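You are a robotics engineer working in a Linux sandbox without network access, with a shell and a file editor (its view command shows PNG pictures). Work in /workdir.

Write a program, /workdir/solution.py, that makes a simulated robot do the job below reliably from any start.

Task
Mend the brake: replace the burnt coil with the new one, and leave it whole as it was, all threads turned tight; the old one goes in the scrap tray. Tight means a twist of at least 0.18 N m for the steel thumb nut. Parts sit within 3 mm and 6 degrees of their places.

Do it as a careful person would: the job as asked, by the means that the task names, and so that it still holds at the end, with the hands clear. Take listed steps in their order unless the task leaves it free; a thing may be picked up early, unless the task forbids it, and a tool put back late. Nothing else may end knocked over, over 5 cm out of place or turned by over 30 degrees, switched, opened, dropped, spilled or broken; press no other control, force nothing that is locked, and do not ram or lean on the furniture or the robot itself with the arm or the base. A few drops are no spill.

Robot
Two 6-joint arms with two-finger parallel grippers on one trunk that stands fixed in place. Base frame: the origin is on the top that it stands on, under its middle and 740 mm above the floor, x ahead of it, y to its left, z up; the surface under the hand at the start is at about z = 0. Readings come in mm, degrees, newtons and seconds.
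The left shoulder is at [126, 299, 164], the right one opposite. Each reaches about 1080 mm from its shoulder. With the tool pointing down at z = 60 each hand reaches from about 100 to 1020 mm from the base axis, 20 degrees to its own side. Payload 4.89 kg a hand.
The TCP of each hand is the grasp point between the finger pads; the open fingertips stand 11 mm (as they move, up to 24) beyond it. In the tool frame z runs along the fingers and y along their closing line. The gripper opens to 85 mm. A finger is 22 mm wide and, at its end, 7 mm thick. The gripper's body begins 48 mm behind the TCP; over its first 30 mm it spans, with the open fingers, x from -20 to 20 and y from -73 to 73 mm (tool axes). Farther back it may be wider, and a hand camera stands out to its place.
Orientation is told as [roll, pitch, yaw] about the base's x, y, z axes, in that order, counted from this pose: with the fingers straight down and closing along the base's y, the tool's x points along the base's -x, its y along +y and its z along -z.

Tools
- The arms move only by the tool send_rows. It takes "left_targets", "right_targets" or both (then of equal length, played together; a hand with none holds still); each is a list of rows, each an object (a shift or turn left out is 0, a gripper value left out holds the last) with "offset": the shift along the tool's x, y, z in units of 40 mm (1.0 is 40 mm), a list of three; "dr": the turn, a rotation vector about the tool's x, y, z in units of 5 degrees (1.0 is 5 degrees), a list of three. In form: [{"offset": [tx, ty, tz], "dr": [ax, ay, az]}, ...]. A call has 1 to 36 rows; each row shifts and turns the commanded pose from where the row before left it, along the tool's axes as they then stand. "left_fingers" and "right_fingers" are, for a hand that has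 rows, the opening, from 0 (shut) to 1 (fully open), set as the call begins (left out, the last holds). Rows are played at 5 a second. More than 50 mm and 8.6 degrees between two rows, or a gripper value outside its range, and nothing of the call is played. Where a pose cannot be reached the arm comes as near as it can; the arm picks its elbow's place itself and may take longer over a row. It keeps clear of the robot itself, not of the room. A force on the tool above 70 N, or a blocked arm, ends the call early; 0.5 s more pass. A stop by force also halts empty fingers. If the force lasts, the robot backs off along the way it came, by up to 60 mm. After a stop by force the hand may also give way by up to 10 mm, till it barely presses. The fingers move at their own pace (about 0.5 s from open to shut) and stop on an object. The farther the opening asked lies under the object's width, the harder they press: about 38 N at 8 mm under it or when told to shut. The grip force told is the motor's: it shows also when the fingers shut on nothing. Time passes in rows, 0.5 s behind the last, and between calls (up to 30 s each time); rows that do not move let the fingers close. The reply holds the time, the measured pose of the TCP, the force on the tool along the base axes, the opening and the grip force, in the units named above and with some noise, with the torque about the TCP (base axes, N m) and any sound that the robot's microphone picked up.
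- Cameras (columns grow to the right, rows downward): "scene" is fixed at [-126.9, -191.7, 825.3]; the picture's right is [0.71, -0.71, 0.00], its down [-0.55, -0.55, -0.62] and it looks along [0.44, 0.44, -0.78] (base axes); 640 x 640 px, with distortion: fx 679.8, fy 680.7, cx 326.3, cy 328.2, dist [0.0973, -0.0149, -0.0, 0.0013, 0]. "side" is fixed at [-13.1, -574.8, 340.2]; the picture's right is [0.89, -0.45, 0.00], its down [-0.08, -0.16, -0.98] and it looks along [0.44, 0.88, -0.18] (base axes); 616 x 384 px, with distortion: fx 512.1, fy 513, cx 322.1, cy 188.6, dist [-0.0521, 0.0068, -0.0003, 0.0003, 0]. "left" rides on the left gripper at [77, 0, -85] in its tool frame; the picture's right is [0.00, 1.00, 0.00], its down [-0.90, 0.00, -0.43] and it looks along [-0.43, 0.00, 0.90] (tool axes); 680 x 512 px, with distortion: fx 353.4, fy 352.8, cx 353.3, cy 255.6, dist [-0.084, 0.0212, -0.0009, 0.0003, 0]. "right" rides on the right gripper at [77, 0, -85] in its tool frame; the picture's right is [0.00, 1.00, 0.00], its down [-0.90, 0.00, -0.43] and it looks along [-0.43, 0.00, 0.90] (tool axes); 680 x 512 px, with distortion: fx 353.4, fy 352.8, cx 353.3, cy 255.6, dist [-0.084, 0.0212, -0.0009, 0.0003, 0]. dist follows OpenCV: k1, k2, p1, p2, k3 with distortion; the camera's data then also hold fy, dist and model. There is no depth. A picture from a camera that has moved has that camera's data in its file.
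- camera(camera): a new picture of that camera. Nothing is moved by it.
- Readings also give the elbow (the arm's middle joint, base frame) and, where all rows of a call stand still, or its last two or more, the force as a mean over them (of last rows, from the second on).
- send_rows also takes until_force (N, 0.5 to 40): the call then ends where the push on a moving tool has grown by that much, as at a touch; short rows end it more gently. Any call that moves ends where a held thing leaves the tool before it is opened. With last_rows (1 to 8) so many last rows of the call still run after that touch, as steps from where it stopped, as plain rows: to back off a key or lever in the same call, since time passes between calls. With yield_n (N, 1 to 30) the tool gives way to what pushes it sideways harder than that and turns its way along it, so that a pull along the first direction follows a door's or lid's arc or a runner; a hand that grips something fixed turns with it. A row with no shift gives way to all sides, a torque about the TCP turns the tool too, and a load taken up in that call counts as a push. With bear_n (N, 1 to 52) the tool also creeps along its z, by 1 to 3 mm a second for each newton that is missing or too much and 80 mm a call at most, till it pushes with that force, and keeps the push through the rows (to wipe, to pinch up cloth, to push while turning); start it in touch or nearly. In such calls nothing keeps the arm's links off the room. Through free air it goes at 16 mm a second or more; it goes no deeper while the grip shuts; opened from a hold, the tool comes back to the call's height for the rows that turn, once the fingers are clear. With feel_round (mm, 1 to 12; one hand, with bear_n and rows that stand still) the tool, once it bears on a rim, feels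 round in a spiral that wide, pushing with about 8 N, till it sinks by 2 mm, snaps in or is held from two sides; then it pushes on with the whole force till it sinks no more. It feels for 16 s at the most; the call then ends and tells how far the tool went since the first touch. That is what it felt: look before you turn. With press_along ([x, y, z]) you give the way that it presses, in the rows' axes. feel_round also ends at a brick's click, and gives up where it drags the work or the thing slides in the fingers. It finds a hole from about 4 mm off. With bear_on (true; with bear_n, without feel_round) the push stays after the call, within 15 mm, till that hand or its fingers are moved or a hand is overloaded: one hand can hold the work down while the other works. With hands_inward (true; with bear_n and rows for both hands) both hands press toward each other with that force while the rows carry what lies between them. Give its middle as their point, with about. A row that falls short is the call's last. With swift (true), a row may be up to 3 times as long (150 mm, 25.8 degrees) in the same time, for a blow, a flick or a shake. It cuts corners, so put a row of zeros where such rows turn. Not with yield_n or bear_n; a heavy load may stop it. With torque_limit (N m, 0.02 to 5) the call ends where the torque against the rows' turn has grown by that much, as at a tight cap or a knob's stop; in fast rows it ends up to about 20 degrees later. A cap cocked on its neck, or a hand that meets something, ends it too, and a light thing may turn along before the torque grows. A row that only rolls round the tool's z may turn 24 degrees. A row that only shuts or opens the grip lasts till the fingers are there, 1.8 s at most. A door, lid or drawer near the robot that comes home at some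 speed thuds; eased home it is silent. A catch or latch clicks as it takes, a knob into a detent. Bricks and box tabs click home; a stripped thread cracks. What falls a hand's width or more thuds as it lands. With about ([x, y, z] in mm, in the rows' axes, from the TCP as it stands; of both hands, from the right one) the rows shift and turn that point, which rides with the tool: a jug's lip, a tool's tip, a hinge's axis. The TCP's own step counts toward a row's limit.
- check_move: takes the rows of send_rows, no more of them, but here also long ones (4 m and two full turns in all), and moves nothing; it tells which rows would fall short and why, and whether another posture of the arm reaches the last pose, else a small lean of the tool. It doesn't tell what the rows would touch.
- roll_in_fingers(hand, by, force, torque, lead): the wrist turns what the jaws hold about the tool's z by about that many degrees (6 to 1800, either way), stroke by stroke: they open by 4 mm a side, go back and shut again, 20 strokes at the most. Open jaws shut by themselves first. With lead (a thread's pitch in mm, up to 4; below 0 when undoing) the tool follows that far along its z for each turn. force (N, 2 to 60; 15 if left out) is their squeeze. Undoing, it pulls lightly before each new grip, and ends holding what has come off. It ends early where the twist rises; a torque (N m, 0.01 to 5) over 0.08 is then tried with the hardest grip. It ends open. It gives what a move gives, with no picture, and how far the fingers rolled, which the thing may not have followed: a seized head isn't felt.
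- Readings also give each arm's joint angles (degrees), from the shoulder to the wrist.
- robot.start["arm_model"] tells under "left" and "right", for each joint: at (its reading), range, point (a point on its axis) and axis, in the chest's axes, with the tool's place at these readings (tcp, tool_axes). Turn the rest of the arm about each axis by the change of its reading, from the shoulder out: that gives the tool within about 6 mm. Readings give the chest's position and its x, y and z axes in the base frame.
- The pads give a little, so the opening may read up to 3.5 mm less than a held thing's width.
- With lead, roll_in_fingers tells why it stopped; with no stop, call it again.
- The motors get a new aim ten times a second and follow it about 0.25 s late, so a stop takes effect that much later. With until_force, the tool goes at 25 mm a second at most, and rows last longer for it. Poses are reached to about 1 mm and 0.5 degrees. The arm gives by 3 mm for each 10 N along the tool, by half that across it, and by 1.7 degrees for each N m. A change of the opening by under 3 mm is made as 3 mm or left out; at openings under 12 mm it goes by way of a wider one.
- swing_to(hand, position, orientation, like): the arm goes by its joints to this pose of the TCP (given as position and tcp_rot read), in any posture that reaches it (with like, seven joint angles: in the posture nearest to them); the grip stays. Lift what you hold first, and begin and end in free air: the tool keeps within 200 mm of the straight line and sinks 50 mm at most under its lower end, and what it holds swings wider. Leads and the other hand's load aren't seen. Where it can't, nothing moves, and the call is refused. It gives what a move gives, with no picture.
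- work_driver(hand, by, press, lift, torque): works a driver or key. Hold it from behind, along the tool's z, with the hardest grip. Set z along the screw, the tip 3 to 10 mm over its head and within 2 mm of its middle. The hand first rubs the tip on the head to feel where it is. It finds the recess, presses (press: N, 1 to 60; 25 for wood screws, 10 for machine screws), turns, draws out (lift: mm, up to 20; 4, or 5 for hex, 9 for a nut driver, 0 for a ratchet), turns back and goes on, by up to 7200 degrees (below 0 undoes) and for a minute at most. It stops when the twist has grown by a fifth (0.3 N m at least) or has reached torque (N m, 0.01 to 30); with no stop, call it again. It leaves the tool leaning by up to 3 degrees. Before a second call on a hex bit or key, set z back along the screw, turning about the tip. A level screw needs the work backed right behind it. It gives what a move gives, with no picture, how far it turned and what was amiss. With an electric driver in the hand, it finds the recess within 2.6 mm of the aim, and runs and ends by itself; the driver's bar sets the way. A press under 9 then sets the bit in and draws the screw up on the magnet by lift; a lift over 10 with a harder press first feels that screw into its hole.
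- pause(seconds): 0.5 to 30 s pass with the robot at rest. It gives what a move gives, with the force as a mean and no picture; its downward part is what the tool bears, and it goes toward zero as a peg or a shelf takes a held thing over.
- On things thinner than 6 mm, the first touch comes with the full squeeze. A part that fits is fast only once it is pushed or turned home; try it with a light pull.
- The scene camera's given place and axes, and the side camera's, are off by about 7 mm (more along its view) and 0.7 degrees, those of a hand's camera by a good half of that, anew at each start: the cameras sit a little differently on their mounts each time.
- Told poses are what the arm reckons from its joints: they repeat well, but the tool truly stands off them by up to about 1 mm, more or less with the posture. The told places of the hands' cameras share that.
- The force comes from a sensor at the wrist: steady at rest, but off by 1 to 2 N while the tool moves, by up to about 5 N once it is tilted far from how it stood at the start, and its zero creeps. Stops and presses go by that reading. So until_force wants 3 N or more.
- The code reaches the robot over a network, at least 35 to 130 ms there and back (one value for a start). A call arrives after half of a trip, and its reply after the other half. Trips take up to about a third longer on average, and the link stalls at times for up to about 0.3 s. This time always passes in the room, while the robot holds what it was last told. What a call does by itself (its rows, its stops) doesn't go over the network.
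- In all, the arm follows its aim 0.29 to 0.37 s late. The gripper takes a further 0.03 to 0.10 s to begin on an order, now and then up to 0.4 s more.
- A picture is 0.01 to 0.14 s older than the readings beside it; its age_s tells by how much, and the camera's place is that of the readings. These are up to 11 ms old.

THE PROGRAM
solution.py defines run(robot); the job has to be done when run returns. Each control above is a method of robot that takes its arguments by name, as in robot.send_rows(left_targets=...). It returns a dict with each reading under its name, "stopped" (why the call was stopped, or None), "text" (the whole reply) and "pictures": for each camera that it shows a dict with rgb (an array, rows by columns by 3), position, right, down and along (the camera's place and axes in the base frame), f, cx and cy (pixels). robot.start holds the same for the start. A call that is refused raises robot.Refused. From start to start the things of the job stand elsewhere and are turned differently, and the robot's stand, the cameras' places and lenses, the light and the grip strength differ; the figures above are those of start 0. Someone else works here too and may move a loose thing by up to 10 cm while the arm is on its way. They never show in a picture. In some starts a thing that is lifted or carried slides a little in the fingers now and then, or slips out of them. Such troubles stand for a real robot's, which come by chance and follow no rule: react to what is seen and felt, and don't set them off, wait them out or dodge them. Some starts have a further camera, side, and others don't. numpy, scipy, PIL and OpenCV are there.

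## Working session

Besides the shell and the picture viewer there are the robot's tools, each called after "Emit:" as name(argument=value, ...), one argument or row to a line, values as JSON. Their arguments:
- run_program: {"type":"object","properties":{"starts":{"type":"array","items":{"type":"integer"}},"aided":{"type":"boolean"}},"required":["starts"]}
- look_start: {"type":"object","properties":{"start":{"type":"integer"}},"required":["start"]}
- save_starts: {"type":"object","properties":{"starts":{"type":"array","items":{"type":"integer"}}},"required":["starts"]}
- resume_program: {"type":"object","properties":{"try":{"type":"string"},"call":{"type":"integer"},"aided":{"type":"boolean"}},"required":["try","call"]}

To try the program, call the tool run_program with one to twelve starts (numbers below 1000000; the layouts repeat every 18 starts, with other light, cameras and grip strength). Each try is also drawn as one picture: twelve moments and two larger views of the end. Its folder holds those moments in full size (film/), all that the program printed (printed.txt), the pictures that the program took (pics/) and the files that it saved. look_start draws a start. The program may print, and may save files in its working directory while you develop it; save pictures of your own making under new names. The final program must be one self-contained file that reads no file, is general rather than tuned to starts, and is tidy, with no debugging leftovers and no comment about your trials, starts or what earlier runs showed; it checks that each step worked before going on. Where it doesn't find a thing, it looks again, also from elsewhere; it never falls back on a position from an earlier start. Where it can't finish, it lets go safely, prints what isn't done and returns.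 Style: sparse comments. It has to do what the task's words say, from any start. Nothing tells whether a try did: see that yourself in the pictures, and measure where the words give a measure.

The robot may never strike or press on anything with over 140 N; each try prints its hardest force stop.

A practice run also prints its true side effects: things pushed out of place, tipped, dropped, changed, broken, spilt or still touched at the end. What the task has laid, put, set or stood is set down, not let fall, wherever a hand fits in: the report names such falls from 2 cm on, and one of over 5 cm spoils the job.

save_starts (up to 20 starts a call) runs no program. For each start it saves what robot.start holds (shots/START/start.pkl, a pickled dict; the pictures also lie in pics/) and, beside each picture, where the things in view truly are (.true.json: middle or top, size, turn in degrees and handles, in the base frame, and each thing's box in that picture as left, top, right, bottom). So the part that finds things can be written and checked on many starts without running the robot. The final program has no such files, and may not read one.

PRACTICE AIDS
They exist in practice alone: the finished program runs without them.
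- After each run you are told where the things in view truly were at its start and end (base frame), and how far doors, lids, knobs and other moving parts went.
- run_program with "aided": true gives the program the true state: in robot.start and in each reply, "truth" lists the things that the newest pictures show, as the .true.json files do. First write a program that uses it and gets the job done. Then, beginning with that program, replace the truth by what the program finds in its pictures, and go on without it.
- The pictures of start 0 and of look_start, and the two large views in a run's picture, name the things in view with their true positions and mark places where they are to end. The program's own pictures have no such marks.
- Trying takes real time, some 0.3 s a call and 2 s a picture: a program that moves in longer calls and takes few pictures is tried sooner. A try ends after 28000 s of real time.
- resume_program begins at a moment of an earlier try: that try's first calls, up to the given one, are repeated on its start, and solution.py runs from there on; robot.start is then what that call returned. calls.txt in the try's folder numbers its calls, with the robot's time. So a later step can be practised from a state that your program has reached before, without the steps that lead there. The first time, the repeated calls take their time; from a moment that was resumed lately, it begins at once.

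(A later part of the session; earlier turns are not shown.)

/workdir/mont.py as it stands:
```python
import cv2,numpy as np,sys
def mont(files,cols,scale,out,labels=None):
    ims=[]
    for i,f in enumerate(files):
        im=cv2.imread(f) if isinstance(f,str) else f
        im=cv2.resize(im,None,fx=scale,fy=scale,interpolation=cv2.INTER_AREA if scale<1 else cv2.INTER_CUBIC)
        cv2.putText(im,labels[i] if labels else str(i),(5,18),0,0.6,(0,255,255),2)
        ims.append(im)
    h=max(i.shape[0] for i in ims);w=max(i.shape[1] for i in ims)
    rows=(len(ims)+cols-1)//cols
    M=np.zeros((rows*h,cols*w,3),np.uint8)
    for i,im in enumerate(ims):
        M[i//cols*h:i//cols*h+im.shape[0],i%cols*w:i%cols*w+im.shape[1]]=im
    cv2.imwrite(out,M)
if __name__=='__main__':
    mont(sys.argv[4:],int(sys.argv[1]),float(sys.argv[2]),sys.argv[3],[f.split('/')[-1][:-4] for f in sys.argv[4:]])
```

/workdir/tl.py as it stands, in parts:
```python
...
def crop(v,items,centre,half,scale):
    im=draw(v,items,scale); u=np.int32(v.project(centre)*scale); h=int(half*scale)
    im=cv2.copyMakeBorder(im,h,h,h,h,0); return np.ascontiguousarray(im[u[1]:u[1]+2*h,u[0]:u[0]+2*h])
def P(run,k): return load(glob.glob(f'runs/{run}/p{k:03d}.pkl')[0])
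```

```bash
cd /workdir && head -c 29000 src/3_job.py
```

```text
CARRY = 138.0
LEFT_PARK = (([480, 560, 480], 0), ([250, 790, 540], 60), ([-50, 800, 560], 120), ([-292, 652, 560], 165))
STATIONS = ([300, -120, 320], [420, 70, 370], [300, 250, 320], [400, 380, 380], [400, -220, 380], [230, 70, 360])
STRAIGHT_DOWN = 25.0
WORKSPACE = (300.0, 100.0), 450.0
THREAD = 6.0
TORQUES = (0.3, 0.23)


class Part:
    """`tips` is how high over its foot the fingertips grip a part, `aside` how far from its middle."""

    def __init__(self, name, shape, colour, width, seat, tips, aside=0.0):
        self.name, self.shape, self.colour, self.width = name, shape, colour, width
        self.seat, self.tips, self.aside = Pose(seat), tips, aside
        self.pose = self.held = self.marks = self.parked_yaw = None
        self.seated = True
        self.leans = (0, -10, 10, -18, 18) if shape.height > 20 else (0,)

    def grip(self, angles):
        """Where the TCP has to be to grip the part."""
        axes, half = tool_axes(angles), (self.shape.height - self.tips) / 2
        pads = self.pose.place + UP * (self.tips + half + 11 * abs(axes[2, 0]))
        return pads - axes[:, 2] * (tip_reach(self.width) - half) - axes[:, 0] * self.aside

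    def carrier(self, place, angles):
        """Where the TCP has to be for the held part to stand at this place."""
        return place - tool_axes(angles) @ self.held.place

    @property
    def pitch(self):
        """The tool's pitch at which the held part is upright."""
        up = self.held.axes[:, 2]
        return float(np.degrees(np.arctan2(up[0], -up[2])))

    @property
    def opening(self):
        return self.width + 16


def gripper_balls(width):
    """The open gripper and its camera as balls (x, y, z, radius) in the tool's frame."""
    tip = tip_reach(width)
    fingers = [(x, side * y, z, r) for side in (-1, 1)
               for x, y, z, r in ((-6, width / 2 + 4, tip - 5, 7), (6, width / 2 + 4, tip - 5, 7),
                                  (0, width / 2 + 8, tip - 25, 14), (0, width / 2 + 18, tip - 48, 19), (0, 48, -62, 26))]
    return np.array(fingers + [(0, 0, -95, 48), (77, 0, -95, 38)], float)


def clearance(balls, columns):
    apart = balls[:, None, :3] - columns
    apart[..., 2] = apart[..., 2].clip(0)
    return float((np.linalg.norm(apart, axis=2) - balls[:, 3:]).min())


def room(width, place, angles, columns):
    """How much room the hand has there at this opening."""
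    balls = gripper_balls(width)
    balls[:, :3] = Pose(place, tool_axes(angles)).apply(balls[:, :3])
    return clearance(balls, columns)


class Job:
    def __init__(self, robot):
        self.robot, self.arm = robot, Arm(robot, "right")
        self.error = np.zeros(6)
        self.nuts = [Part("thumb nut", NUT, "steel", 26, (x, 0, 78), 2.5) for x in (-STUD_X, STUD_X)]
        self.bridge = Part("bridge", BRIDGE, "orange", 19.5, (0, 0, 68), 2.0, aside=27.0)
        self.disc = Part("brake disc", DISC, "brown", 54, (0, 0, 54), 2.5)
        self.shell = Part("coil shell", SHELL, "steel", 57, (0, 0, 20), 10)
        self.burnt = Part("burnt coil", COIL, "burnt", 48, (0, 0, 20), 8)
        self.coil = Part("new coil", COIL, "white", 47, (0, 0, 20), 8)
        self.coil.seated = False
        self.parts = self.nuts + [self.bridge, self.disc, self.shell, self.burnt, self.coil]
        self.brake = self.tray = self.load = self.fixtures = self.spots = None
        self.level = 0.0

    # Moving

    def go(self, place=None, angles=None, **how):
        """Like Arm.attempt, but it notices when the load is lost."""
        cause = self.arm.attempt(place, angles, **how)
        if self.load and (cause == "dropped" or self.arm.width < self.load.width - 7):
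            part, self.load = self.load, None
            part.pose = Pose(at_height((self.arm.pose @ part.held).place, self.level), turned(part.pose.yaw))
            part.seated = False
            raise Dropped(f"the {part.name} slipped out of the fingers")
        return cause

    def move(self, place=None, angles=None, **how):
        cause = self.go(place, angles, **how)
        if cause:
            raise Trouble(f"a move ended early ({cause})")

    def rise(self, height=CARRY, **how):
        if self.arm.place[2] < height - 2:
            self.move(at_height(self.arm.place, height), step=16, **how)

    def hover(self, place, angles, height=CARRY, **how):
        self.rise(min(height, CARRY))
        self.move(at_height(place, height), angles, step=30, rest=2, **how)

    def lower(self, place, angles=None, beyond=5.0):
        """Down to a place, the last of the way slowly. Returns how far over it the tool touched something."""
        cause = None
        for height, step, force in ((max(self.arm.place[2] - 20 - place[2], 8), 5, 6), (8, 5, 6), (-beyond, 1.5, 4)):
            if not cause and self.arm.place[2] > place[2] + height + 1:
                cause = self.go(place + height * UP, angles, step=step, until_force=force)
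        if cause not in (None, "touch"):
            raise Trouble(f"a move ended early ({cause})")
        return self.arm.pose.place[2] - place[2] if cause else None

    def can_work(self, place, angles, margin=5):
        ways = ((0, 0, 0), (1, 1, 0), (-1, 1, 0), (-1, -1, 0), (1, -1, -0.5))
        return self.arm.reaches((at_height(self.arm.place, max(CARRY, self.arm.place[2])), self.arm.angles),
                                (at_height(place, CARRY), angles),
                                *[(place + np.multiply(way, margin), angles) for way in ways])

    def yaws(self, first, period):
        """The yaws in the wrist's range, nearest to the present one first."""
        heading = self.arm.heading
        yaws = [yaw for yaw in first + period * np.arange(-720 // period, 720 // period) if abs(yaw - heading) < 190]
        return sorted(yaws, key=lambda yaw: abs(yaw - self.arm.yaw) + 2 * max(0, abs(yaw - heading) - 120))

    # Seeing

    def look(self):
        picture = self.robot.camera(camera="right")["pictures"]["right"]
        return View(picture, self.arm.pose, self.arm.width, self.error)

    def overviews(self, stations):
        """Looks straight down from each of these places that is in reach."""
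        angles = [0, STRAIGHT_DOWN, 0]
        for station in stations:
            self.rise()
            if self.arm.reaches((station, angles)):
                self.hover(station, angles, station[2], width=None if self.load else FULL_OPEN)
                yield self.look()

    def views_round(self, centre):
        """Slanting views of a place, from as many sides as can be reached."""
        views, first = [], self.arm.heading - 150
        for yaw in first + 60 * np.arange(6)[::1 if self.arm.yaw < self.arm.heading else -1]:
            angles = upright(yaw)
            for back in (95, 50, 0):
                place = at_height(centre, 150) + tool_axes(angles)[:, 0] * back
                if room(FULL_OPEN, place, angles, self.fixtures) > 0 and self.arm.reaches((place, angles)):
                    self.hover(place, angles, 150, width=FULL_OPEN)
                    views.append(self.look())
                    break
        return views

    def survey(self):
        self.move(at_height(self.arm.place, 360))
        left = Arm(self.robot, "left")
        for place, yaw in LEFT_PARK:
            left.swing(place, yaw)
        views, rough = [], (0, None)
        for view in self.overviews(STATIONS):
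            views.append(view)
            rough = best([rough] + find_long(view, BRAKE, 0, 78, *WORKSPACE, 10))
            if len(views) > 2 and rough[0] > 0.45:
                break
        else:
            raise Trouble("the brake was not found")
        close = self.measure_brake(rough[1])
        for view in views:
            view.correct(self.error)
        for part in self.parts:
            part.pose = self.brake @ part.seat
        self.coil.pose = Pose(at_height(WORKSPACE[0], -100))
        self.find_tray(views)
        self.search(self.coil, views, STATIONS[::-1])
        self.map_bench(views + close)

    def measure_brake(self, rough):
        """Measures the brake and how the camera is seated, from close views all round."""
        for turn in (0, 30):
            views = []
            for angles, height in [([0, STRAIGHT_DOWN, turn], 170)] + [(upright(yaw + turn), 150) for yaw in (-90, 0, 180, 90)]:
                if self.arm.reaches((at_height(rough.place, height), angles)):
                    self.hover(rough.place, angles, height)
                    views.append(self.look())
            if len(views) > 2:
                pose, error = calibrate(views, rough, self.error)
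                if min(view.score(BRAKE, pose) for view in views) > 0.4:
                    self.brake, self.level, self.error = Pose(pose.place, turned(pose.yaw)), pose.place[2], error
                    return views
        raise Trouble("the brake could not be measured")

    def find_tray(self, views):
        for batch in chain([views], ([view] for view in self.overviews(STATIONS))):
            score, pose = best(find_tray(view, self.level, *WORKSPACE) for view in batch)
            if score > 0.6:
                self.tray = pose
                return
        raise Trouble("the scrap tray was not found")

    def map_bench(self, views):
        """Notes where the bench is bare, and takes all that is not known as rising steeply."""
        plane = grid(*WORKSPACE, 5, self.level)
        bare = np.any([view.has_colour("bench", plane)[0] for view in views], 0)
        known = np.linalg.norm(plane - self.coil.pose.place, axis=2) < 55
        for pose, half in ((self.brake, (95, 55)), (self.tray, TRAY_HALF)):
            known |= (np.abs(pose.inverse().apply(plane))[..., :2] < np.add(half, 20)).all(2)
        square = np.ones((3, 3), np.uint8)
        taken = cv2.morphologyEx((~bare & ~known).astype(np.uint8), cv2.MORPH_OPEN, square)
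        inward = 5 * cv2.distanceTransform(taken, cv2.DIST_L2, 3)[::2, ::2]
        self.fixtures = (plane[::2, ::2] + 2 * inward[..., None] * UP)[(inward > 0) & (inward < 140)]
        self.spots = plane[::2, ::2][inward == 0]

    def columns(self, but):
        """All that stands on the bench, as points of its top."""
        brake = np.array([(x, y, 12) for x in np.linspace(-95, 95, 20) for y in np.linspace(-55, 55, 12)], float)
        brake[(np.abs(brake[:, :2]) < (82, 42)).all(1), 2] = 22
        brake[np.linalg.norm(brake[:, :2], axis=1) < 30, 2] = 70
        brake[(np.abs(brake[:, :2]) < (68, 14)).all(1), 2] = 95
        tray = [(x, y, TRAY_HEIGHT) for x in np.linspace(-65, 65, 14) for y in np.linspace(-60, 60, 13)]
        loose = [part.pose.apply(np.vstack([part.shape.outline[::2, :3], part.shape.face[::3]]))
                 for part in self.parts if not part.seated and part is not but]
        return np.vstack([self.fixtures, self.brake.apply(brake), self.tray.apply(tray)] + loose)

    def sightings(self, view, part, centre, reach):
        """Where the part may stand on the bench, as (score, pose)."""
        if part is self.bridge:
            found = [(score, pose.nudged([0, 0, 0, 0, 0, 180 * (abs(wrap(pose.yaw - part.pose.yaw)) > 90)]))
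                     for score, pose in find_long(view, BRIDGE, self.level, self.level + 10, centre, reach + 70, 6)]
        else:
            around = arc(0, 0, 0, part.width / 2 + 14, 24)[:, :3]
            found = [(score, Pose(pose.place, turned(part.pose.yaw)))
                     for score, pose in find_ring(view, part.shape, part.colour, self.level, centre, reach)
                     if view.colour_share("bench", pose.apply(around)) > 0.3]
        twins = [other.pose.place for other in self.parts if other is not part and other.shape is part.shape]
        return [(score, pose) for score, pose in found
                if score > 0.5 and all(np.linalg.norm(pose.place - twin) > 10 for twin in twins)]

    def search(self, part, views, stations):
        """Finds a part on the bench: in these views, or else from those places."""
        last = part.pose.place
        for batch in chain([views], ([view] for view in self.overviews(stations))):
            found = [(score - gap(pose.place, last) / 2000, pose) for view in batch for score, pose
                     in self.sightings(view, part, *(WORKSPACE if view.tool.place[2] > 200 else (last, 130)))]
            if found:
                part.pose = best(found)[1]
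                return
        raise Trouble(f"the {part.name} was not found")

    def study_grip(self, part):
        """Notes how a part that still stands lies in the fingers. Returns whether it is seen there."""
        view = self.look()
        tool, held = view.tool, view.tool.inverse() @ part.pose
        held.place[1] = 0
        if part is self.bridge:
            held.axes = turned(-wrap(held.yaw, 180)) @ held.axes
        shifts = np.array([tool.axes @ (x, y, 0) for x in np.arange(-9, 9, 0.25) for y in np.arange(-1, 1.1, 0.25)])
        seen = fit([view], part.shape, best_shifts(view, part.shape, tool @ held, shifts)[0][1], [2, 2, 0, 0, 0, 2])
        ahead, clear = tool.inverse().apply(seen.place)[0], view.score(part.shape, seen) > 0.4
        if clear and abs(ahead - held.place[0]) > 1.5:
            held.place[0] = ahead
        part.held, part.marks = held, Marks(view, part.shape, seen)
        return clear

    # Handling

    def plan_grip(self, part):
        """The tool's angles for gripping a part: in reach, and as clear of other things as may be."""
        if part.seated:
            options = [upright(yaw) for yaw in self.yaws(self.brake.yaw, 180)]
        else:
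            yaws = self.yaws(part.pose.yaw, 180) if part is self.bridge else self.yaws(part.parked_yaw or 0, 15)
            if part.parked_yaw is not None:
                yaws.sort(key=lambda yaw: abs(yaw - part.parked_yaw))
            columns = self.columns(part)
            options = sorted((np.array([0, pitch, yaw]) for pitch in part.leans for yaw in yaws),
                             key=lambda a: abs(a[1]) / 2 - min(room(part.opening, part.grip(a), a, columns), 8))
        for angles in options:
            if self.can_work(part.grip(angles), angles):
                return angles
        raise Trouble(f"the {part.name} is out of reach")

    def take(self, part):
        """Grips a part and lifts it."""
        for _ in range(8):
            angles = self.plan_grip(part)
            self.hover(part.grip(angles), angles, width=part.opening)
            if not part.seated:
                last = part.pose
                self.search(part, [self.look()], [at_height(last.place, 280), *STATIONS])
                if gap(last.place, part.pose.place) > 8 or self.arm.place[2] > CARRY + 2:
                    continue
                if part is self.bridge:
                    angles[2] += wrap(part.pose.yaw - angles[2], 180)
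            if self.lower(part.grip(angles), angles, beyond=0) is None:
                self.go(width=0, rest=3)
                if -4.5 < self.arm.width - part.width < 2.5 and (self.study_grip(part) or part.seated):
                    self.load, part.seated = part, False
                    self.move(self.arm.place + 12 * UP, step=4)
                    self.rise()
                    return
                self.go(width=part.opening, rest=2)
            self.rise()
        raise Trouble(f"the {part.name} could not be gripped")

    def let_go(self, level):
        part, self.load = self.load, None
        pose = self.arm.pose @ part.held
        part.pose = Pose(at_height(pose.place, level), turned(pose.yaw))
        self.move(width=part.opening, rest=2)
        self.rise(rest=2)

    def free_spots(self, part):
        """Places on the bench where the held part and the hand have room, nearest first."""
        columns = self.columns(part)
        if not self.coil.seated and part is not self.coil:
            columns = np.vstack([columns, self.coil.pose.apply(arc(0, 0, 30, 45, 24)[:, :3])])
        foot = part.held.apply(part.shape.outline[::4, :3] * [1, 1, 0])
        yaws = self.yaws(self.arm.yaw, 45)[:5]
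        for spot in sorted(self.spots, key=lambda spot: gap(spot, self.brake.place + [40, 0, 0])):
            distances = np.linalg.norm(columns[:, :2] - spot[:2], axis=1)
            if spot[0] < 110 or distances.min() < 30:
                continue
            near = columns[distances < distances.min() + 150]
            for yaw in yaws:
                angles = np.array([0, part.pitch, yaw])
                place = part.carrier(spot, angles)
                body = np.c_[Pose(place, tool_axes(angles)).apply(foot), np.zeros(len(foot))]
                if clearance(body, near) > 22 and room(part.opening, place, angles, near) > 15:
                    if self.can_work(place, angles, 25):
                        yield spot, angles
                    break

    def look_past(self, part):
        """A view without the held part, and whether that has slid in the fingers."""
        view = self.look()
        slid = not part.marks.match(view)
        view.hide((view.tool @ part.held).apply(part.shape.corners() * (1.3 if slid else 1.06)))
        return view, slid

    def park(self, part):
        """Sets the held part down on a bare piece of the bench."""
        for _ in range(6):
            spot, angles = next(self.free_spots(part), (None, None))
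            if spot is None:
                break
            place = part.carrier(spot, angles)
            self.hover(place, angles)
            view, slid = self.look_past(part)
            outline = part.shape.outline[:, :3] @ (view.tool.axes @ part.held.axes).T
            bare, seen = view.has_colour("bench", np.vstack([spot + outline * [k, k, 0] for k in (0.5, 1, 1.25)]))
            if (seen & ~bare).sum() < 6:
                over = self.lower(place, beyond=12)
                if over is not None and (over < 6 or not part.marks.match(self.look())):
                    part.parked_yaw = angles[2]
                    self.let_go(self.level)
                    return
                self.rise()
            self.fixtures = np.vstack([self.fixtures, arc(*spot[:2], 35, 30, 12)[:, :3]])
        raise Trouble(f"no free place was found for the {part.name}")

    def scrap(self, part):
        """Sets the held part down in the tray."""
        for _ in range(6):
            floor = self.tray.place + UP * TRAY_FLOOR
            options = (np.array([0, part.pitch + lean, yaw]) for lean in part.leans for yaw in self.yaws(self.tray.yaw, 45))
            angles = next((a for a in options if self.can_work(part.carrier(floor, a), a)), None)
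            if angles is None:
                raise Trouble("the scrap tray is out of reach")
            place = part.carrier(floor, angles)
            self.hover(place, angles, 170)
            view, _ = self.look_past(part)
            self.find_tray([view])
            if gap(self.tray.place, floor) < 15 and self.arm.place[2] < 200:
                over = self.lower(place, beyond=12)
                if over is not None and (over < 14 or not part.marks.match(self.look())):
                    self.let_go(floor[2])
                    return
        raise Trouble("the burnt coil could not be set down in the tray")

    def fit_in(self, part):
        """Lowers the held part into its seat, feeling for the way in where it lands on a rim."""
        seat = self.brake @ part.seat
        turn = (self.arm.pose @ part.held).yaw - self.arm.yaw
        yaws = sorted(self.yaws(self.brake.yaw, 180), key=lambda yaw: abs(wrap(yaw + turn - seat.yaw)) > 90)
        options = (np.array([0, part.pitch, yaw]) for yaw in yaws)
        angles = next((a for a in options if self.can_work(part.carrier(seat.place, a), a)), None)
        if angles is None:
            raise BadGrip(f"the {part.name} cannot be brought to its seat")
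        place = part.carrier(seat.place, angles)
        self.hover(place, angles)
        if self.look_past(part)[1]:
            raise BadGrip(f"the {part.name} slid in the fingers")
        over = self.lower(place)
        if over is not None and over > 1.5 and part.marks.match(self.look()):
            self.arm.feel_round(4)
            over = self.lower(at_height(self.arm.place, place[2]))
        if over is None or abs(over) > 3:
            raise BadGrip(f"the {part.name} would not go into its seat")
        self.let_go(seat.place[2])
        part.pose, part.seated = seat, True

    # Threads

    def stroke_ends(self, place):
        """The yaws between which the wrist can turn at this place."""
        heading = self.arm.heading
        low, high = (next((heading + way * span for span in (165, 135, 105, 75, 45)
                           if self.arm.reaches((place, upright(heading)), (place, upright(heading + way * span)))), heading)
                     for way in (-1, 1))
        if high - low < 90:
            raise Trouble("there is no room to turn the thumb nut")
        return low, high

    def on_thread(self):
        """Tries with a light pull whether the gripped nut is on its thread."""
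        self.go(rest=3)
        self.arm.place[2] = self.arm.pose.place[2]
        place, force = self.arm.place.copy(), self.arm.read("contact_force")[2]
        self.go(place + 2.5 * UP, rest=3)
        if self.arm.pose.place[2] - place[2] > 1.2 and force - self.arm.read("contact_force")[2] < 3:
            return False
        self.go(place)
        return True

    def regrip(self, nut, place, yaw):
        """Opens, turns back to this yaw and grips the nut again."""
        self.go(width=nut.width + 10, rest=2)
        self.arm.sync()
        self.move(place, upright(yaw), turn=23)
        self.go(width=0, rest=3)
        if not -4.5 < self.arm.width - nut.width < 2.5:
            raise Trouble("the thumb nut is not between the fingers")

    def unscrew(self, nut):
        """Turns a nut off its stud and lifts it."""
        self.hover(nut.pose.place, upright(self.yaws(self.brake.yaw, 180)[0]), width=nut.width + 10)
        nut.pose = fit([self.look()], NUT, nut.pose, [1, 1, 0, 0, 0, 0])
        nut.seat = self.brake.inverse() @ nut.pose
        start = place = nut.grip(upright(0))
        low, high = self.stroke_ends(place)
        self.move(angles=upright(low), turn=23)
        if self.lower(place, beyond=0) is not None:
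            raise Trouble("the fingers do not fit round the thumb nut")
        while place[2] - start[2] < 2 * THREAD:
            self.regrip(nut, place, low)
            place = place + UP * (high - low) / 360
            self.move(place, upright(high), turn=23)
            if not self.on_thread():
                nut.pose = nut.pose.nudged(np.r_[self.arm.pose.place - start, 0, 0, 0])
                self.study_grip(nut)
                self.load, nut.seated = nut, False
                self.rise()
                return
        raise Trouble("the thumb nut would not come off")

    def start_thread(self, nut, place, low, high):
        """Sets the held nut on its stud and gives it a first turn under a light push."""
        for attempt in range(3):
            self.move(at_height(nut.carrier(place, upright(high)), CARRY), upright(high), rest=2)
            if self.look_past(nut)[1] or abs(nut.held.place[0]) > 1.5:
                break
            over = self.lower(nut.carrier(place, upright(high)))
            if over is None or abs(over) > 4:
                break
            if over > 1.2 or attempt:
                self.arm.feel_round(2)
            cause = self.go(self.arm.place - 1.5 * UP) or self.go(self.arm.place - UP, upright(low), turn=15, torque_limit=0.15)
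            if cause:
                self.move(self.arm.place + UP, upright(high), turn=15)
            if self.on_thread():
                return
            self.rise()
        raise BadGrip("the thumb nut would not start on its thread")

    def screw_on(self, nut):
        """Turns the held nut down its stud and tightens it."""
        seat = self.brake @ nut.seat
        home = seat.place + UP * (nut.tips + tip_reach(nut.width))
        self.hover(seat.place, upright(self.arm.yaw))
        low, high = self.stroke_ends(home)
        self.start_thread(nut, seat.place + THREAD * UP, low, high)
        self.load, nut.pose = None, seat
        turns = (high - low) / 360
        while turns < 2 * THREAD:
            self.regrip(nut, home + UP * max(THREAD - turns, 0), high)
            cause = self.go(self.arm.place - UP * (high - low) / 360, upright(low), turn=23, torque_limit=0.15)
            turns += (high - self.arm.yaw) / 360
            if cause == "twist" and any(self.arm.roll(90, torque) for torque in TORQUES):
                break
        self.move(width=nut.width + 10, rest=2)
        self.rise()
        if abs(turns - THREAD) > 2:
            raise Trouble(f"the thumb nut did not come tight where it should, but after {turns:.1f} turns")
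        nut.seated = True

    # The job

    def bring(self, part, put):
        """Takes a part and puts it somewhere; where it slides or drops on the way, begins again."""
        for _ in range(8):
            try:
                if self.load:
                    self.rise()
                    self.park(part)
                (self.unscrew if part in self.nuts and part.seated else self.take)(part)
                put(part)
                return
            except (BadGrip, Dropped) as trouble:
                print(trouble)
        raise Trouble(f"the {part.name} could not be put in its place")

    def inspect(self):
        """Checks from above that the bridge and both nuts are where they were."""
        self.hover(self.brake.place, upright(self.yaws(self.brake.yaw + 90, 180)[0]), 160, width=FULL_OPEN)
        view = self.look()
        for part in self.nuts + [self.bridge]:
            pose = fit([view], part.shape, part.pose, [1, 1, 1, 1, 1, 1])
            print(part.name, view.score(part.shape, pose), pose.place - part.pose.place)

    def steps(self):
        yield "finding the brake, the new coil and the tray", self.survey
        for part in self.nuts + [self.bridge, self.disc, self.shell]:
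            yield f"taking off the {part.name}", partial(self.bring, part, self.park)
        yield "putting the burnt coil in the tray", partial(self.bring, self.burnt, self.scrap)
        for part in (self.coil, self.shell, self.disc, self.bridge):
            yield f"fitting the {part.name}", partial(self.bring, part, self.fit_in)
        for nut in self.nuts:
            yield "tightening a thumb nut", partial(self.bring, nut, self.screw_on)
        yield "checking the brake", self.inspect

    def withdraw(self):
        """Sets down what is still held, and takes the hand clear."""
        with suppress(Trouble, self.robot.Refused):
            if self.load:
                self.rise()
                self.park(self.load)
        with suppress(Trouble, self.robot.Refused):
            if self.load:
                self.lower(at_height(self.arm.place, self.level))
            self.load = None
            self.go(width=min(self.arm.width + 12, FULL_OPEN), rest=2)
            self.rise(250)


def run(robot):
    job = Job(robot)
    steps = list(job.steps())
    for done, (_, step) in enumerate(steps):
        try:
            step()
        except (Trouble, robot.Refused) as trouble:
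            print(f"Stopped: {trouble}. Not done: " + "; ".join(name for name, _ in steps[done:]) + ".")
            break
    else:
        print("The brake is mended.")
    job.withdraw()
```

```bash
cd /workdir && cat src/x.py && cat src/dev_hooks.py && cat tl.py && for d in runs/018_*; do echo $d; grep -a DROP $d/log.txt | cut -c1-220; done; tail -n 12 runs/018_start2/log.txt | cut -c1-200; nproc
```

```text
def run(robot):
    job = Job(robot); arm = job.arm
    job.survey()
    rng = np.random.default_rng(int(job.coil.pose.place[0] * 7))
    names = {'thumb nut': 'nut', 'bridge': 'bridge', 'brake disc': 'disc', 'coil shell': 'shell', 'burnt coil': 'burnt', 'new coil': 'new coil'}
    seen = []
    def drop(part, spread):
        at = (job.brake @ part.seat).place + [*rng.normal(0, spread, 2), 0]
        job.hover(part.carrier(at, arm.angles), [0, 0, arm.yaw + rng.normal(0, 15)])
        job.load = None
        job.go(arm.place + [*rng.normal(0, 12, 2), 0], width=part.opening, step=20); job.go(rest=10)
        job.hover(at, [0, 25, 0], 330, width=85)
        t = [q for q in robot.camera(camera='right')['truth'] if names[part.name] in q['name'] and 'centre' in q]
        if part.shape is NUT: t = [q for q in t if not (q['centre'][2] == 86 and q['yaw'] == -90) and q['centre'] not in seen]
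        if not t: _say('DROP lost', part.name); return
        seen.append(t[0]['centre']); n = _N[0]
        c = np.array(t[0]['centre']) + [*rng.normal(0, 15, 2), 0]
        views = job.views_round(c)
        _say('DROP', repr((part.name, n, len(views), c.tolist(), t[0]['centre'], t[0]['tilt'], t[0]['yaw'], [(p.name, p.pose.place.tolist(), p.pose.yaw) for p in job.parts if p is not part])))
        part.pose = Pose(np.array(t[0]['centre']) - [0, 0, part.shape.height / 2]); part.seated = False
    for nut in job.nuts:
        job.unscrew(nut); drop(nut, 22)
    for part in (job.bridge, job.disc, job.shell):
        job.take(part)
        if part is job.disc:
            job.hover([330, 0, 0], [0, 45, 200], 160) if arm.reaches(([330, 0, 160], [0, 45, 200])) else None
            for cam in ('side', 'scene'):
                with suppress(Exception): cv2.imwrite(f'disc_{cam}.png', robot.camera(camera=cam)['pictures'][cam]['rgb'][:, :, ::-1])
            job.hover(arm.place, [0, 0, 90])
        job.park(part)
    job.take(job.burnt); drop(job.burnt, 20)
    for part in (job.shell, job.coil, job.disc, job.bridge):
        with suppress(Trouble):
            job.take(part); drop(part, 25)
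    for view in job.overviews(STATIONS[:3]): pass


import pickle as _pk, sys as _sys, traceback as _tb
np.set_printoptions(precision=2, suppress=True, linewidth=200)
_LOG = open('log.txt', 'w', buffering=1)
_N = [0]
def _say(*a, **k): _print(*a, file=_LOG, **k)
_print = print
print = _say
def _enc(v, job):
    if isinstance(v, Pose): return ('Pose', v.place, v.axes)
    if isinstance(v, Part): return ('Part', job.parts.index(v))
    if isinstance(v, Marks): return ('Marks', v.__dict__)
    return v
def _dec(v, job):
    if isinstance(v, tuple) and len(v) and isinstance(v[0], str) and v[0] == 'Pose': return Pose(v[1], v[2])
    if isinstance(v, tuple) and len(v) and isinstance(v[0], str) and v[0] == 'Part': return job.parts[v[1]]
    if isinstance(v, tuple) and len(v) and isinstance(v[0], str) and v[0] == 'Marks':
        m = Marks.__new__(Marks); m.__dict__.update(v[1]); return m
    return v
def _state(job):
    own = {k: _enc(v, job) for k, v in job.__dict__.items() if k not in ('robot', 'arm', 'nuts', 'parts', 'bridge', 'disc', 'shell', 'burnt', 'coil')}
    parts = [{k: _enc(v, job) for k, v in p.__dict__.items() if k in ('pose', 'held', 'marks', 'seat', 'seated', 'parked_yaw')} for p in job.parts]
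    arm = {k: v for k, v in job.arm.__dict__.items() if k not in ('robot', 'state')}
    arm['state'] = {k: v for k, v in job.arm.state.items() if k != 'pictures'}
    _pk.dump((own, parts, arm), open(f'state{job.robot.calls}.pkl', 'wb'))
def _resume(robot, folder, call):
    own, parts, arm = _pk.load(open(f'/workdir/runs/{folder}/state{call}.pkl', 'rb'))
    init = Arm.__init__
    def fake(self, robot, hand): self.__dict__.update(arm); self.robot = robot
    Arm.__init__ = fake; job = Job(robot); Arm.__init__ = init
    job.__dict__.update({k: _dec(v, job) for k, v in own.items()})
    for p, d in zip(job.parts, parts): p.__dict__.update({k: _dec(v, job) for k, v in d.items()})
    robot.calls = call
    return job
class _Robot:
    def __init__(self, robot): self._r = robot; self.calls = 0; self.last = None
    def __getattr__(self, n):
        f = getattr(self._r, n)
        if n in ('start', 'Refused') or not callable(f): return f
        def g(**k):
            self.calls += 1
            r = f(**k); self.last = r
            if r.get('stopped') and 'as much as was asked' not in r['stopped'] and 'torque grew' not in r['stopped'] and 'rose to the torque' not in r['stopped']: _say('   STOP', self.calls, n, r['stopped'][:110])
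            return r
        return g
def _look(self):
    reply = self.robot.camera(camera='right')
    p = dict(reply['pictures']['right']); p['rgb'] = cv2.imencode('.png', p['rgb'][:, :, ::-1])[1]
    who = _sys._getframe(1).f_code.co_name
    held = self.load and (self.load.name, self.load.held.place, self.load.held.axes)
    _pk.dump(dict(pic=p, place=self.arm.pose.place, axes=self.arm.pose.axes, width=self.arm.width, truth=reply.get('truth'), error=self.error, who=who, held=held, call=self.robot.calls, level=getattr(self, 'level', 0)), open(f'p{_N[0]:03d}.pkl', 'wb'))
    self._pic = _N[0]; _N[0] += 1
    return View(reply['pictures']['right'], self.arm.pose, self.arm.width, self.error)
Job.look = _look
def _match(self, view):
    self.ratio = self.likeness(view) / self.first
    return self.ratio > 0.5
Marks.match = _match
def _wrap(name, depth):
    f = getattr(Job, name, None)
    if f is None: return
    def g(self, *a, **k):
        part = next((x for x in a if isinstance(x, Part)), None)
        if depth == 0: _state(self); _say(f'{name} {part.name if part else ""} call {self.robot.calls} t {self.arm.state["clock"]:.0f} pic {_N[0]}')
        try: r = f(self, *a, **k)
        except Trouble as e:
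            _say(f'  !! {name}: {e} call {self.robot.calls} pic {_N[0]} at {self.arm.pose.place}'); raise
        if name == 'study_grip':
            _say(f'  {name} p{self._pic} {r} w {self.arm.width:.1f} held {part.held.place} angles {self.arm.angles}')
        elif name == 'look_past': _say(f'  past p{self._pic} slid {r[1]} {part.marks.ratio:.2f}')
        elif name == 'on_thread': _say('T' if r else 'free', end=' ')
        elif name == 'lower': _say(f'  lower {a[0]} -> {r if r is None else round(r, 2)} F {self.arm.read("contact_force")}')
        elif name == 'search': _say(f'  search p{self._pic} {part.pose.place}')
        elif name == 'survey': _say('  brake', self.brake.place, round(self.brake.yaw, 2), 'err', self.error)
        return r
    setattr(Job, name, g)
for _n in ('survey', 'take', 'park', 'scrap', 'fit_in', 'unscrew', 'screw_on', 'stand_up', 'inspect'): _wrap(_n, 0)
for _n in ('study_grip', 'look_past', 'lower', 'search', 'on_thread'): _wrap(_n, 1)
_run = run
def run(robot):
    try: _run(_Robot(robot))
    except Exception:
        _say(_tb.format_exc()); _print('CRASH')
import pickle,sys,glob,time
exec(open('src/1_arm.py').read()+open('src/2_vision.py').read())
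np.set_printoptions(precision=2,suppress=True,linewidth=200)
from mont import mont
def load(f,err=np.zeros(6)):
    d=pickle.load(open(f,'rb')); p=d['pic']; p['rgb']=cv2.imdecode(p['rgb'],1)[:,:,::-1].copy()
    v=View(p,Pose(d['place'],d['axes']),d['width'],d.get('error',err)); v.d=d; v.truth=[q for q in d['truth'] or [] if 'centre' in q]
    return v
def tr(v,name): return [q for q in v.truth if name in q['name']]
def draw(v,items=(),scale=1,hid=False):
    im=cv2.resize(v.lens['rgb'][:,:,::-1],None,fx=scale,fy=scale,interpolation=cv2.INTER_CUBIC)
    if hid: im[cv2.resize(v.hidden,None,fx=scale,fy=scale)>0,0]=160
    for sh,po in items:
        for u in v.project(v.curves(sh,po)[0]): cv2.circle(im,tuple(np.int32(((u+.5)*scale-.5)*16)),8,(0,255,255),-1,cv2.LINE_AA,4)
    return im
SH={'thumb nut':NUT,'bridge':BRIDGE,'brake disc':DISC,'coil shell':SHELL,'burnt coil':COIL,'new coil':COIL}
TN={'thumb nut':'thumb nut','bridge':'bridge','brake disc':'disc','coil shell':'shell','burnt coil':'burnt','new coil':'new coil'}
def crop(v,items,centre,half,scale):
    im=draw(v,items,scale); u=np.int32(v.project(centre)*scale); h=int(half*scale)
    im=cv2.copyMakeBorder(im,h,h,h,h,0); return np.ascontiguousarray(im[u[1]:u[1]+2*h,u[0]:u[0]+2*h])
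def P(run,k): return load(glob.glob(f'runs/{run}/p{k:03d}.pkl')[0])
runs/018_start12
DROP ('thumb nut', 10, 0, [-80.8418311467391, 1076.61694104487, -729.0], [-62.0, 1064.0, -729.0], 46, 28.0, [('thumb nut', [224.31855270705825, 93.90714219370136, 77.23795864753343], -90.344433847082), ('bridge', [224.64
DROP ('thumb nut', 12, 6, [335.2050517526404, 129.27875767216352, 8.0], [344.0, 125.0, 8.0], 0, 74.0, [('thumb nut', [-62.0, 1064.0, -737.0], 0.0), ('bridge', [224.6491834734294, 148.9061483965077, 67.23795864753343], -9
DROP ('burnt coil', 25, 6, [364.2874945788599, 169.2085704588437, 25.0], [339.0, 168.0, 25.0], 180, -102.0, [('thumb nut', [-62.0, 1064.0, -737.0], 0.0), ('thumb nut', [344.0, 125.0, 0.0], 0.0), ('bridge', [370.506125772
DROP ('coil shell', 33, 6, [40.13475933596882, 104.36096571868646, 17.0], [54.0, 97.0, 17.0], 180, -103.0, [('thumb nut', [-62.0, 1064.0, -737.0], 0.0), ('thumb nut', [344.0, 125.0, 0.0], 0.0), ('bridge', [370.5061257722
DROP ('new coil', 41, 6, [269.8743521169718, 34.68847203751876, 23.0], [301.0, 28.0, 23.0], 90, -101.0, [('thumb nut', [-62.0, 1064.0, -737.0], 0.0), ('thumb nut', [344.0, 125.0, 0.0], 0.0), ('bridge', [370.5061257722629
DROP ('brake disc', 49, 6, [339.0098071992757, 135.69920767803418, 12.0], [323.0, 142.0, 12.0], 166, -133.0, [('thumb nut', [-62.0, 1064.0, -737.0], 0.0), ('thumb nut', [344.0, 125.0, 0.0], 0.0), ('bridge', [370.50612577
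runs/018_start2
runs/018_start3
DROP ('thumb nut', 10, 6, [168.56667193852113, 85.85697688281304, 8.0], [155.0, 94.0, 8.0], 180, -174.0, [('thumb nut', [274.23196285206404, 44.89552541533796, 77.76396972131958], -90.21560209800298), ('bridge', [274.438
DROP ('thumb nut', 18, 6, [152.68754484773132, 131.70036531954958, 13.0], [132.0, 149.0, 13.0], 90, -123.0, [('thumb nut', [155.0, 94.0, 0.0], 0.0), ('bridge', [274.438925520274, 99.89513601808648, 67.76396972131958], -9
DROP ('burnt coil', 31, 6, [391.50510339339786, 76.34632119816702, 15.0], [372.0, 78.0, 15.0], 180, -133.0, [('thumb nut', [155.0, 94.0, 0.0], 0.0), ('thumb nut', [132.0, 149.0, 5.0], 0.0), ('bridge', [380.86783589931997
DROP ('coil shell', 39, 6, [150.13708773051383, 85.33887909354014, 22.0], [136.0, 95.0, 22.0], 169, -64.0, [('thumb nut', [155.0, 94.0, 0.0], 0.0), ('thumb nut', [132.0, 149.0, 5.0], 0.0), ('bridge', [380.86783589931997,
DROP lost new coil
DROP lost brake disc
DROP lost bridge
runs/018_start4
DROP ('thumb nut', 10, 0, [107.76362517306951, 2221.0492328764917, -727.0], [117.0, 2233.0, -727.0], 90, -86.0, [('thumb nut', [225.98594742643903, -4.649694885272801, 77.40932741077475], -89.91118147685046), ('bridge', 
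DROP ('thumb nut', 12, 6, [349.4958142997902, -179.53065552519143, 8.0], [347.0, -194.0, 8.0], 180, 78.0, [('thumb nut', [117.0, 2233.0, -735.0], 0.0), ('bridge', [225.90068779897163, 50.35023903101408, 67.40932741077475
DROP ('burnt coil', 25, 3, [46.773619548379635, 7.109365121754922, 24.0], [75.0, 5.0, 24.0], 90, -56.0, [('thumb nut', [117.0, 2233.0, -735.0], 0.0), ('thumb nut', [347.0, -194.0, 0.0], 0.0), ('bridge', [329.893424178269
DROP ('coil shell', 30, 6, [178.0892818222511, 109.78959106476786, 37.0], [210.0, 112.0, 37.0], 8, -48.0, [('thumb nut', [117.0, 2233.0, -735.0], 0.0), ('thumb nut', [347.0, -194.0, 0.0], 0.0), ('bridge', [329.8934241782
DROP ('new coil', 40, 3, [103.44553136048263, 100.14260006174129, 15.0], [123.0, 55.0, 15.0], 180, 117.0, [('thumb nut', [117.0, 2233.0, -735.0], 0.0), ('thumb nut', [347.0, -194.0, 0.0], 0.0), ('bridge', [329.8934241782
DROP ('brake disc', 45, 6, [115.32706294583099, 133.7020479819759, 6.0], [138.0, 139.0, 6.0], 0, -29.0, [('thumb nut', [117.0, 2233.0, -735.0], 0.0), ('thumb nut', [347.0, -194.0, 0.0], 0.0), ('bridge', [329.893424178269
DROP ('bridge', 53, 6, [333.8127831152907, 68.56731130395534, 5.0], [337.0, 68.0, 5.0], 0, -125.0, [('thumb nut', [117.0, 2233.0, -735.0], 0.0), ('thumb nut', [347.0, -194.0, 0.0], 0.0), ('brake disc', [138.0, 139.0, 0.0
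runs/018_start6
DROP ('thumb nut', 10, 6, [342.6809678379373, 215.80314059375127, 8.0], [338.0, 204.0, 8.0], 0, 57.0, [('thumb nut', [224.3223986954046, 95.52627567655038, 77.53718116484777], -90.06972930191743), ('bridge', [224.3893340
DROP ('thumb nut', 18, 6, [334.1253238381926, 105.94948219688469, 8.0], [317.0, 98.0, 8.0], 0, 155.0, [('thumb nut', [338.0, 204.0, 0.0], 0.0), ('bridge', [224.38933400357828, 150.52623494621275, 67.53718116484777], -90.
DROP ('burnt coil', 31, 6, [149.25492106792012, 193.20967340603536, 15.0], [135.0, 193.0, 15.0], 0, -10.0, [('thumb nut', [338.0, 204.0, 0.0], 0.0), ('thumb nut', [317.0, 98.0, 0.0], 0.0), ('bridge', [371.17193130879957,
DROP ('coil shell', 39, 6, [218.3382154395097, 168.76629664017668, 37.0], [223.0, 151.0, 37.0], 0, -61.0, [('thumb nut', [338.0, 204.0, 0.0], 0.0), ('thumb nut', [317.0, 98.0, 0.0], 0.0), ('bridge', [371.17193130879957, 
DROP ('brake disc', 49, 6, [346.0001766420568, 178.56772180235322, 6.0], [327.0, 198.0, 6.0], 0, -145.0, [('thumb nut', [338.0, 204.0, 0.0], 0.0), ('thumb nut', [317.0, 98.0, 0.0], 0.0), ('bridge', [371.17193130879957, 1
DROP ('bridge', 57, 6, [276.4474390644816, 118.23215248332059, 25.0], [280.0, 112.0, 25.0], 91, 177.0, [('thumb nut', [338.0, 204.0, 0.0], 0.0), ('thumb nut', [317.0, 98.0, 0.0], 0.0), ('brake disc', [327.0, 198.0, 0.0],
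runs/018_start7
DROP lost thumb nut
DROP lost thumb nut
DROP lost burnt coil
DROP lost coil shell
DROP lost new coil
DROP lost brake disc
DROP lost bridge
runs/018_start8
DROP ('thumb nut', 10, 6, [264.84990084855997, 279.5705124717119, 31.0], [245.0, 255.0, 31.0], 46, 89.0, [('thumb nut', [225.9774191186242, 145.3407798315008, 76.89166430983781], -89.91008165682662), ('bridge', [225.8911
    job.unscrew(nut); drop(nut, 22)
                      ~~~~^^^^^^^^^
  File "solution.py", line 1098, in drop
    job.hover(part.carrier(at, arm.angles), [0, 0, arm.yaw + rng.normal(0, 15)])
    ~~~~~~~~~^^^^^^^^^^^^^^^^^^^^^^^^^^^^^^^^^^^^^^^^^^^^^^^^^^^^^^^^^^^^^^^^^^^
  File "solution.py", line 634, in hover
    self.move(at_height(place, height), angles, step=30, rest=2, **how)
    ~~~~~~~~~^^^^^^^^^^^^^^^^^^^^^^^^^^^^^^^^^^^^^^^^^^^^^^^^^^^^^^^^^^
  File "solution.py", line 626, in move
    raise Trouble(f"a move ended early ({cause})")
<run_path>.Trouble: a move ended early (out of reach)

2
```

```bash
cd /workdir && cat odd.sh; for s in 1 9 10 11 14 17; do echo "== $s: takes $(grep -ac '^take\|^unscrew' runs/017_start$s/log.txt)"; grep -a 'slid True\|!!\|^take\|^unscrew' runs/017_start$s/log.txt | sed -e 's/call.*//' -e 's/past p[0-9]* //' -e 's/slipped out of the fingers/DROP/' -e 's/the [a-z ]* slid in the fingers//' | tr '\n' ';' | tr -s ' '; echo; done; ls runs/018_start*/disc*
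```

```text
#!/bin/sh
# prints the unusual lines of each log of a run
for d in runs/$1_start*; do echo "== ${d#runs/}: $(grep -c . $d/log.txt) lines; $(tail -40 $d/log.txt | grep -o 'The brake is mended\|^Stopped: [^.]*\|^Traceback' | head -1)"; grep -n 'STOP\|!! \|slid True' $d/log.txt | grep -v 'it sank' | cut -c1-170 | head -${2:-4}; done
== 1: takes 12
unscrew thumb nut ;unscrew thumb nut ;take bridge ;take brake disc ; slid True 0.47;take coil shell ; !! lower: the coil shell DROP ; !! park: the coil shell DROP ;take coil shell ;take burnt coil ;take new coil ;take coil shell ;take brake disc ;take bridge ;take thumb nut ;
== 9: takes 3
unscrew thumb nut ;unscrew thumb nut ; !! park: the thumb nut DROP ;take thumb nut ; !! take: the thumb nut could not be gripped ;
== 10: takes 2
unscrew thumb nut ; !! unscrew: the thumb nut DROP ;take thumb nut ; !! take: the thumb nut could not be gripped ;
== 11: takes 12
unscrew thumb nut ;unscrew thumb nut ;take bridge ;take brake disc ;take coil shell ;take burnt coil ;take new coil ;take coil shell ; slid True 0.35; !! fit_in: ; slid True 0.30;take coil shell ;take brake disc ;take bridge ;take thumb nut ;
== 14: takes 17
unscrew thumb nut ;unscrew thumb nut ;take bridge ; !! park: the bridge DROP ;take bridge ;take brake disc ;take coil shell ; slid True 0.39;take burnt coil ;take new coil ;take coil shell ;take brake disc ;take bridge ;take thumb nut ; slid True -0.06; !! screw_on: the thumb nut would not start on its thread ; slid True 0.19;take thumb nut ; slid True 0.48; !! screw_on: the thumb nut would not start on its thread ;take thumb nut ; !! take: the thumb nut DROP ;take thumb nut ; slid True 0.46; !! screw_on: the thumb nut would not start on its thread ;take thumb nut ; slid True 0.49; !! screw_on: the thumb nut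 would not start on its thread ; slid True 0.43;take thumb nut ; !! take: the thumb nut could not be gripped ;
== 17: takes 12
unscrew thumb nut ;unscrew thumb nut ;take bridge ;take brake disc ;take coil shell ;take burnt coil ;take new coil ; !! fit_in: the new coil would not go into its seat ; slid True 0.27;take new coil ;take coil shell ;take brake disc ;take bridge ;take thumb nut ;
runs/018_start12/disc_scene.png
runs/018_start12/disc_side.png
runs/018_start3/disc_scene.png
runs/018_start3/disc_side.png
runs/018_start4/disc_scene.png
runs/018_start4/disc_side.png
runs/018_start6/disc_scene.png
runs/018_start6/disc_side.png
runs/018_start7/disc_scene.png
runs/018_start7/disc_side.png
```

```bash
cd /workdir && cat slides.py; python slides.py 017 2>&1 | tail -40 | cut -c1-200; python - <<'E'
import cv2,numpy as np
ims=[cv2.imread(f'runs/018_start{s}/disc_side.png') for s in (3,4,6,12)]
ims=[cv2.resize(i,(616,384)) for i in ims if i is not None]
cv2.imwrite('v/disc.png',np.vstack([np.hstack(ims[:2]),np.hstack(ims[2:4])]))
E
```

```text
# truth-based pose of the held part in each picture pair
from tl import *
import os
for R in sorted(glob.glob(f'runs/{sys.argv[1]}_start*'),key=lambda r:int(r.split('start')[1])):
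    out=[]; prev=None
    for f in sorted(glob.glob(R+'/p[0-9]*.pkl')):
        d=pickle.load(open(f,'rb')); T=Pose(d['place'],d['axes'])
        if d['held'] and prev:
            n=d['held'][0]; res=[]
            for e in (prev,d):
                Te=Pose(e['place'],e['axes']); t=sorted([q for q in e['truth'] if TN[n] in q['name'] and 'centre' in q],key=lambda q:np.linalg.norm(q['centre']-Te.place))
                res.append((Te.inverse().apply(t[0]['centre']),t[0]['tilt']) if t else None)
            if all(res):
                dd=res[1][0]-res[0][0]
                if np.abs(dd).max()>1.4 or abs(res[1][1]-res[0][1])>1: out.append(f"{f[-8:-4]} {n} d{dd} tilt {res[0][1]}->{res[1][1]}")
        prev=d
    print(R[5:],out)
017_start1 ['p014 bridge d[-0.66 -0.06  2.29] tilt 0->3', 'p016 brake disc d[0.45 0.05 2.  ] tilt 0->0']
017_start9 []
017_start10 []
017_start11 ['p020 burnt coil d[ 0.82  0.22 -0.48] tilt 0->10', 'p027 coil shell d[-0.06  0.08  2.1 ] tilt 0->0']
017_start12 []
017_start13 ['p020 burnt coil d[-0.04 -0.06  0.13] tilt 0->19', 'p025 new coil d[-0.17  0.1   0.2 ] tilt 0->2']
017_start14 ['p042 thumb nut d[ 0.54 -0.33 -2.7 ] tilt 0->0', 'p066 thumb nut d[-0.42  0.44  2.29] tilt 179->180']
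017_start15 []
017_start16 []
017_start17 ['p018 coil shell d[-0.1  0.4  1.7] tilt 0->0', 'p020 burnt coil d[ 0.3 -0.4  1.5] tilt 0->0', 'p024 new coil d[ 0.2  0.1 -0.1] tilt 0->6']
```

View /workdir/v/disc.png

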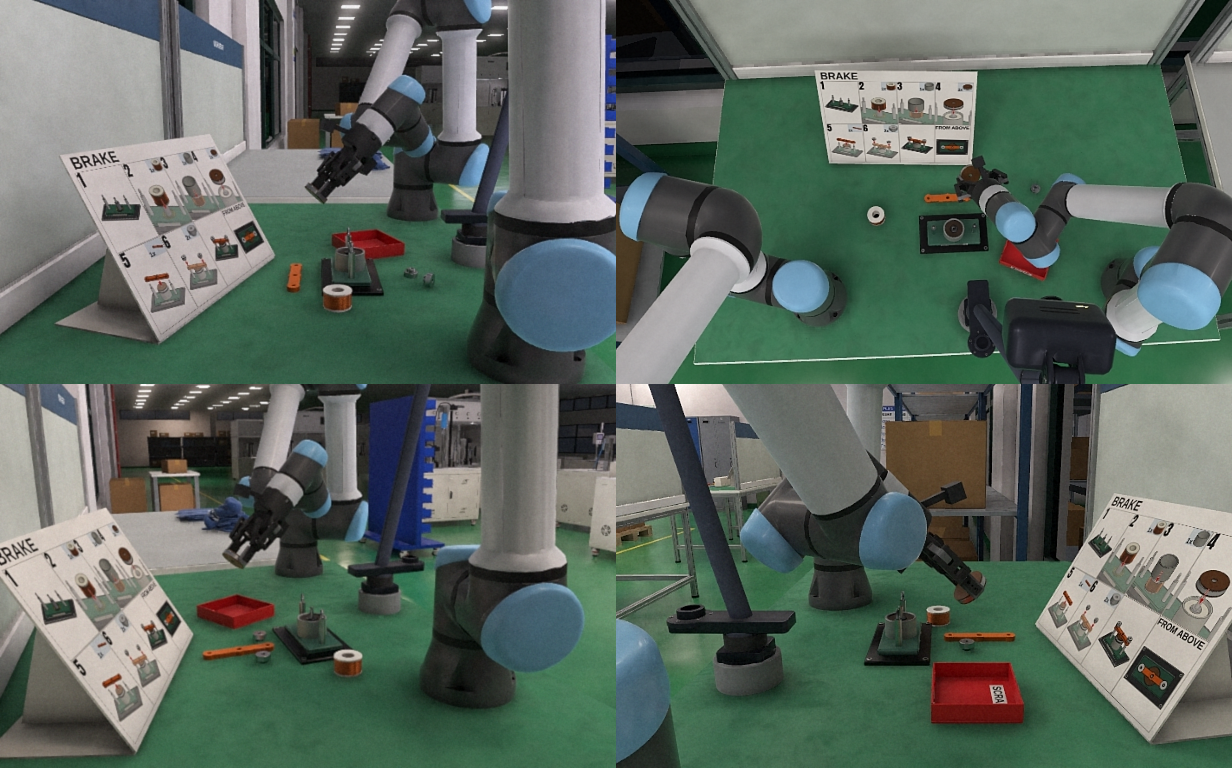

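```bash
cd /workdir && cat mont.py; cat >> tl.py <<'E'
def drops():
    out=[]
    for R in sorted(glob.glob('runs/018_start*')+glob.glob('runs/019_start*')):
        for l in open(R+'/log.txt',errors='ignore'):
            if l.startswith('DROP ('):
                d=eval(l[5:].replace('np.float64',''))
                if d[2]: out.append((R[5:],)+d)
    return out
E
cat > t30.py <<'E'
from tl import *
ims=[]
for i,(R,name,k,n,c,true,tilt,yaw,others) in enumerate(drops()):
    v=P(R,k+min(2,n-1)); im=crop(v,[],np.array(true,float),62,1.6)
    cv2.putText(im,f'{i} {name[-5:]} {tilt}',(2,14),0,.5,(0,255,255),1); ims.append(im)
while len(ims)%7: ims.append(ims[0]*0)
cv2.imwrite('v/a.png',np.vstack([np.hstack(ims[k:k+7]) for k in range(0,len(ims),7)]))
E
python t30.py
```

```text
import cv2,numpy as np,sys
def mont(files,cols,scale,out,labels=None):
    ims=[]
    for i,f in enumerate(files):
        im=cv2.imread(f) if isinstance(f,str) else f
        im=cv2.resize(im,None,fx=scale,fy=scale,interpolation=cv2.INTER_AREA if scale<1 else cv2.INTER_CUBIC)
        cv2.putText(im,labels[i] if labels else str(i),(5,18),0,0.6,(0,255,255),2)
        ims.append(im)
    h=max(i.shape[0] for i in ims);w=max(i.shape[1] for i in ims)
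    rows=(len(ims)+cols-1)//cols
    M=np.zeros((rows*h,cols*w,3),np.uint8)
    for i,im in enumerate(ims):
        M[i//cols*h:i//cols*h+im.shape[0],i%cols*w:i%cols*w+im.shape[1]]=im
    cv2.imwrite(out,M)
if __name__=='__main__':
    mont(sys.argv[4:],int(sys.argv[1]),float(sys.argv[2]),sys.argv[3],[f.split('/')[-1][:-4] for f in sys.argv[4:]])
```

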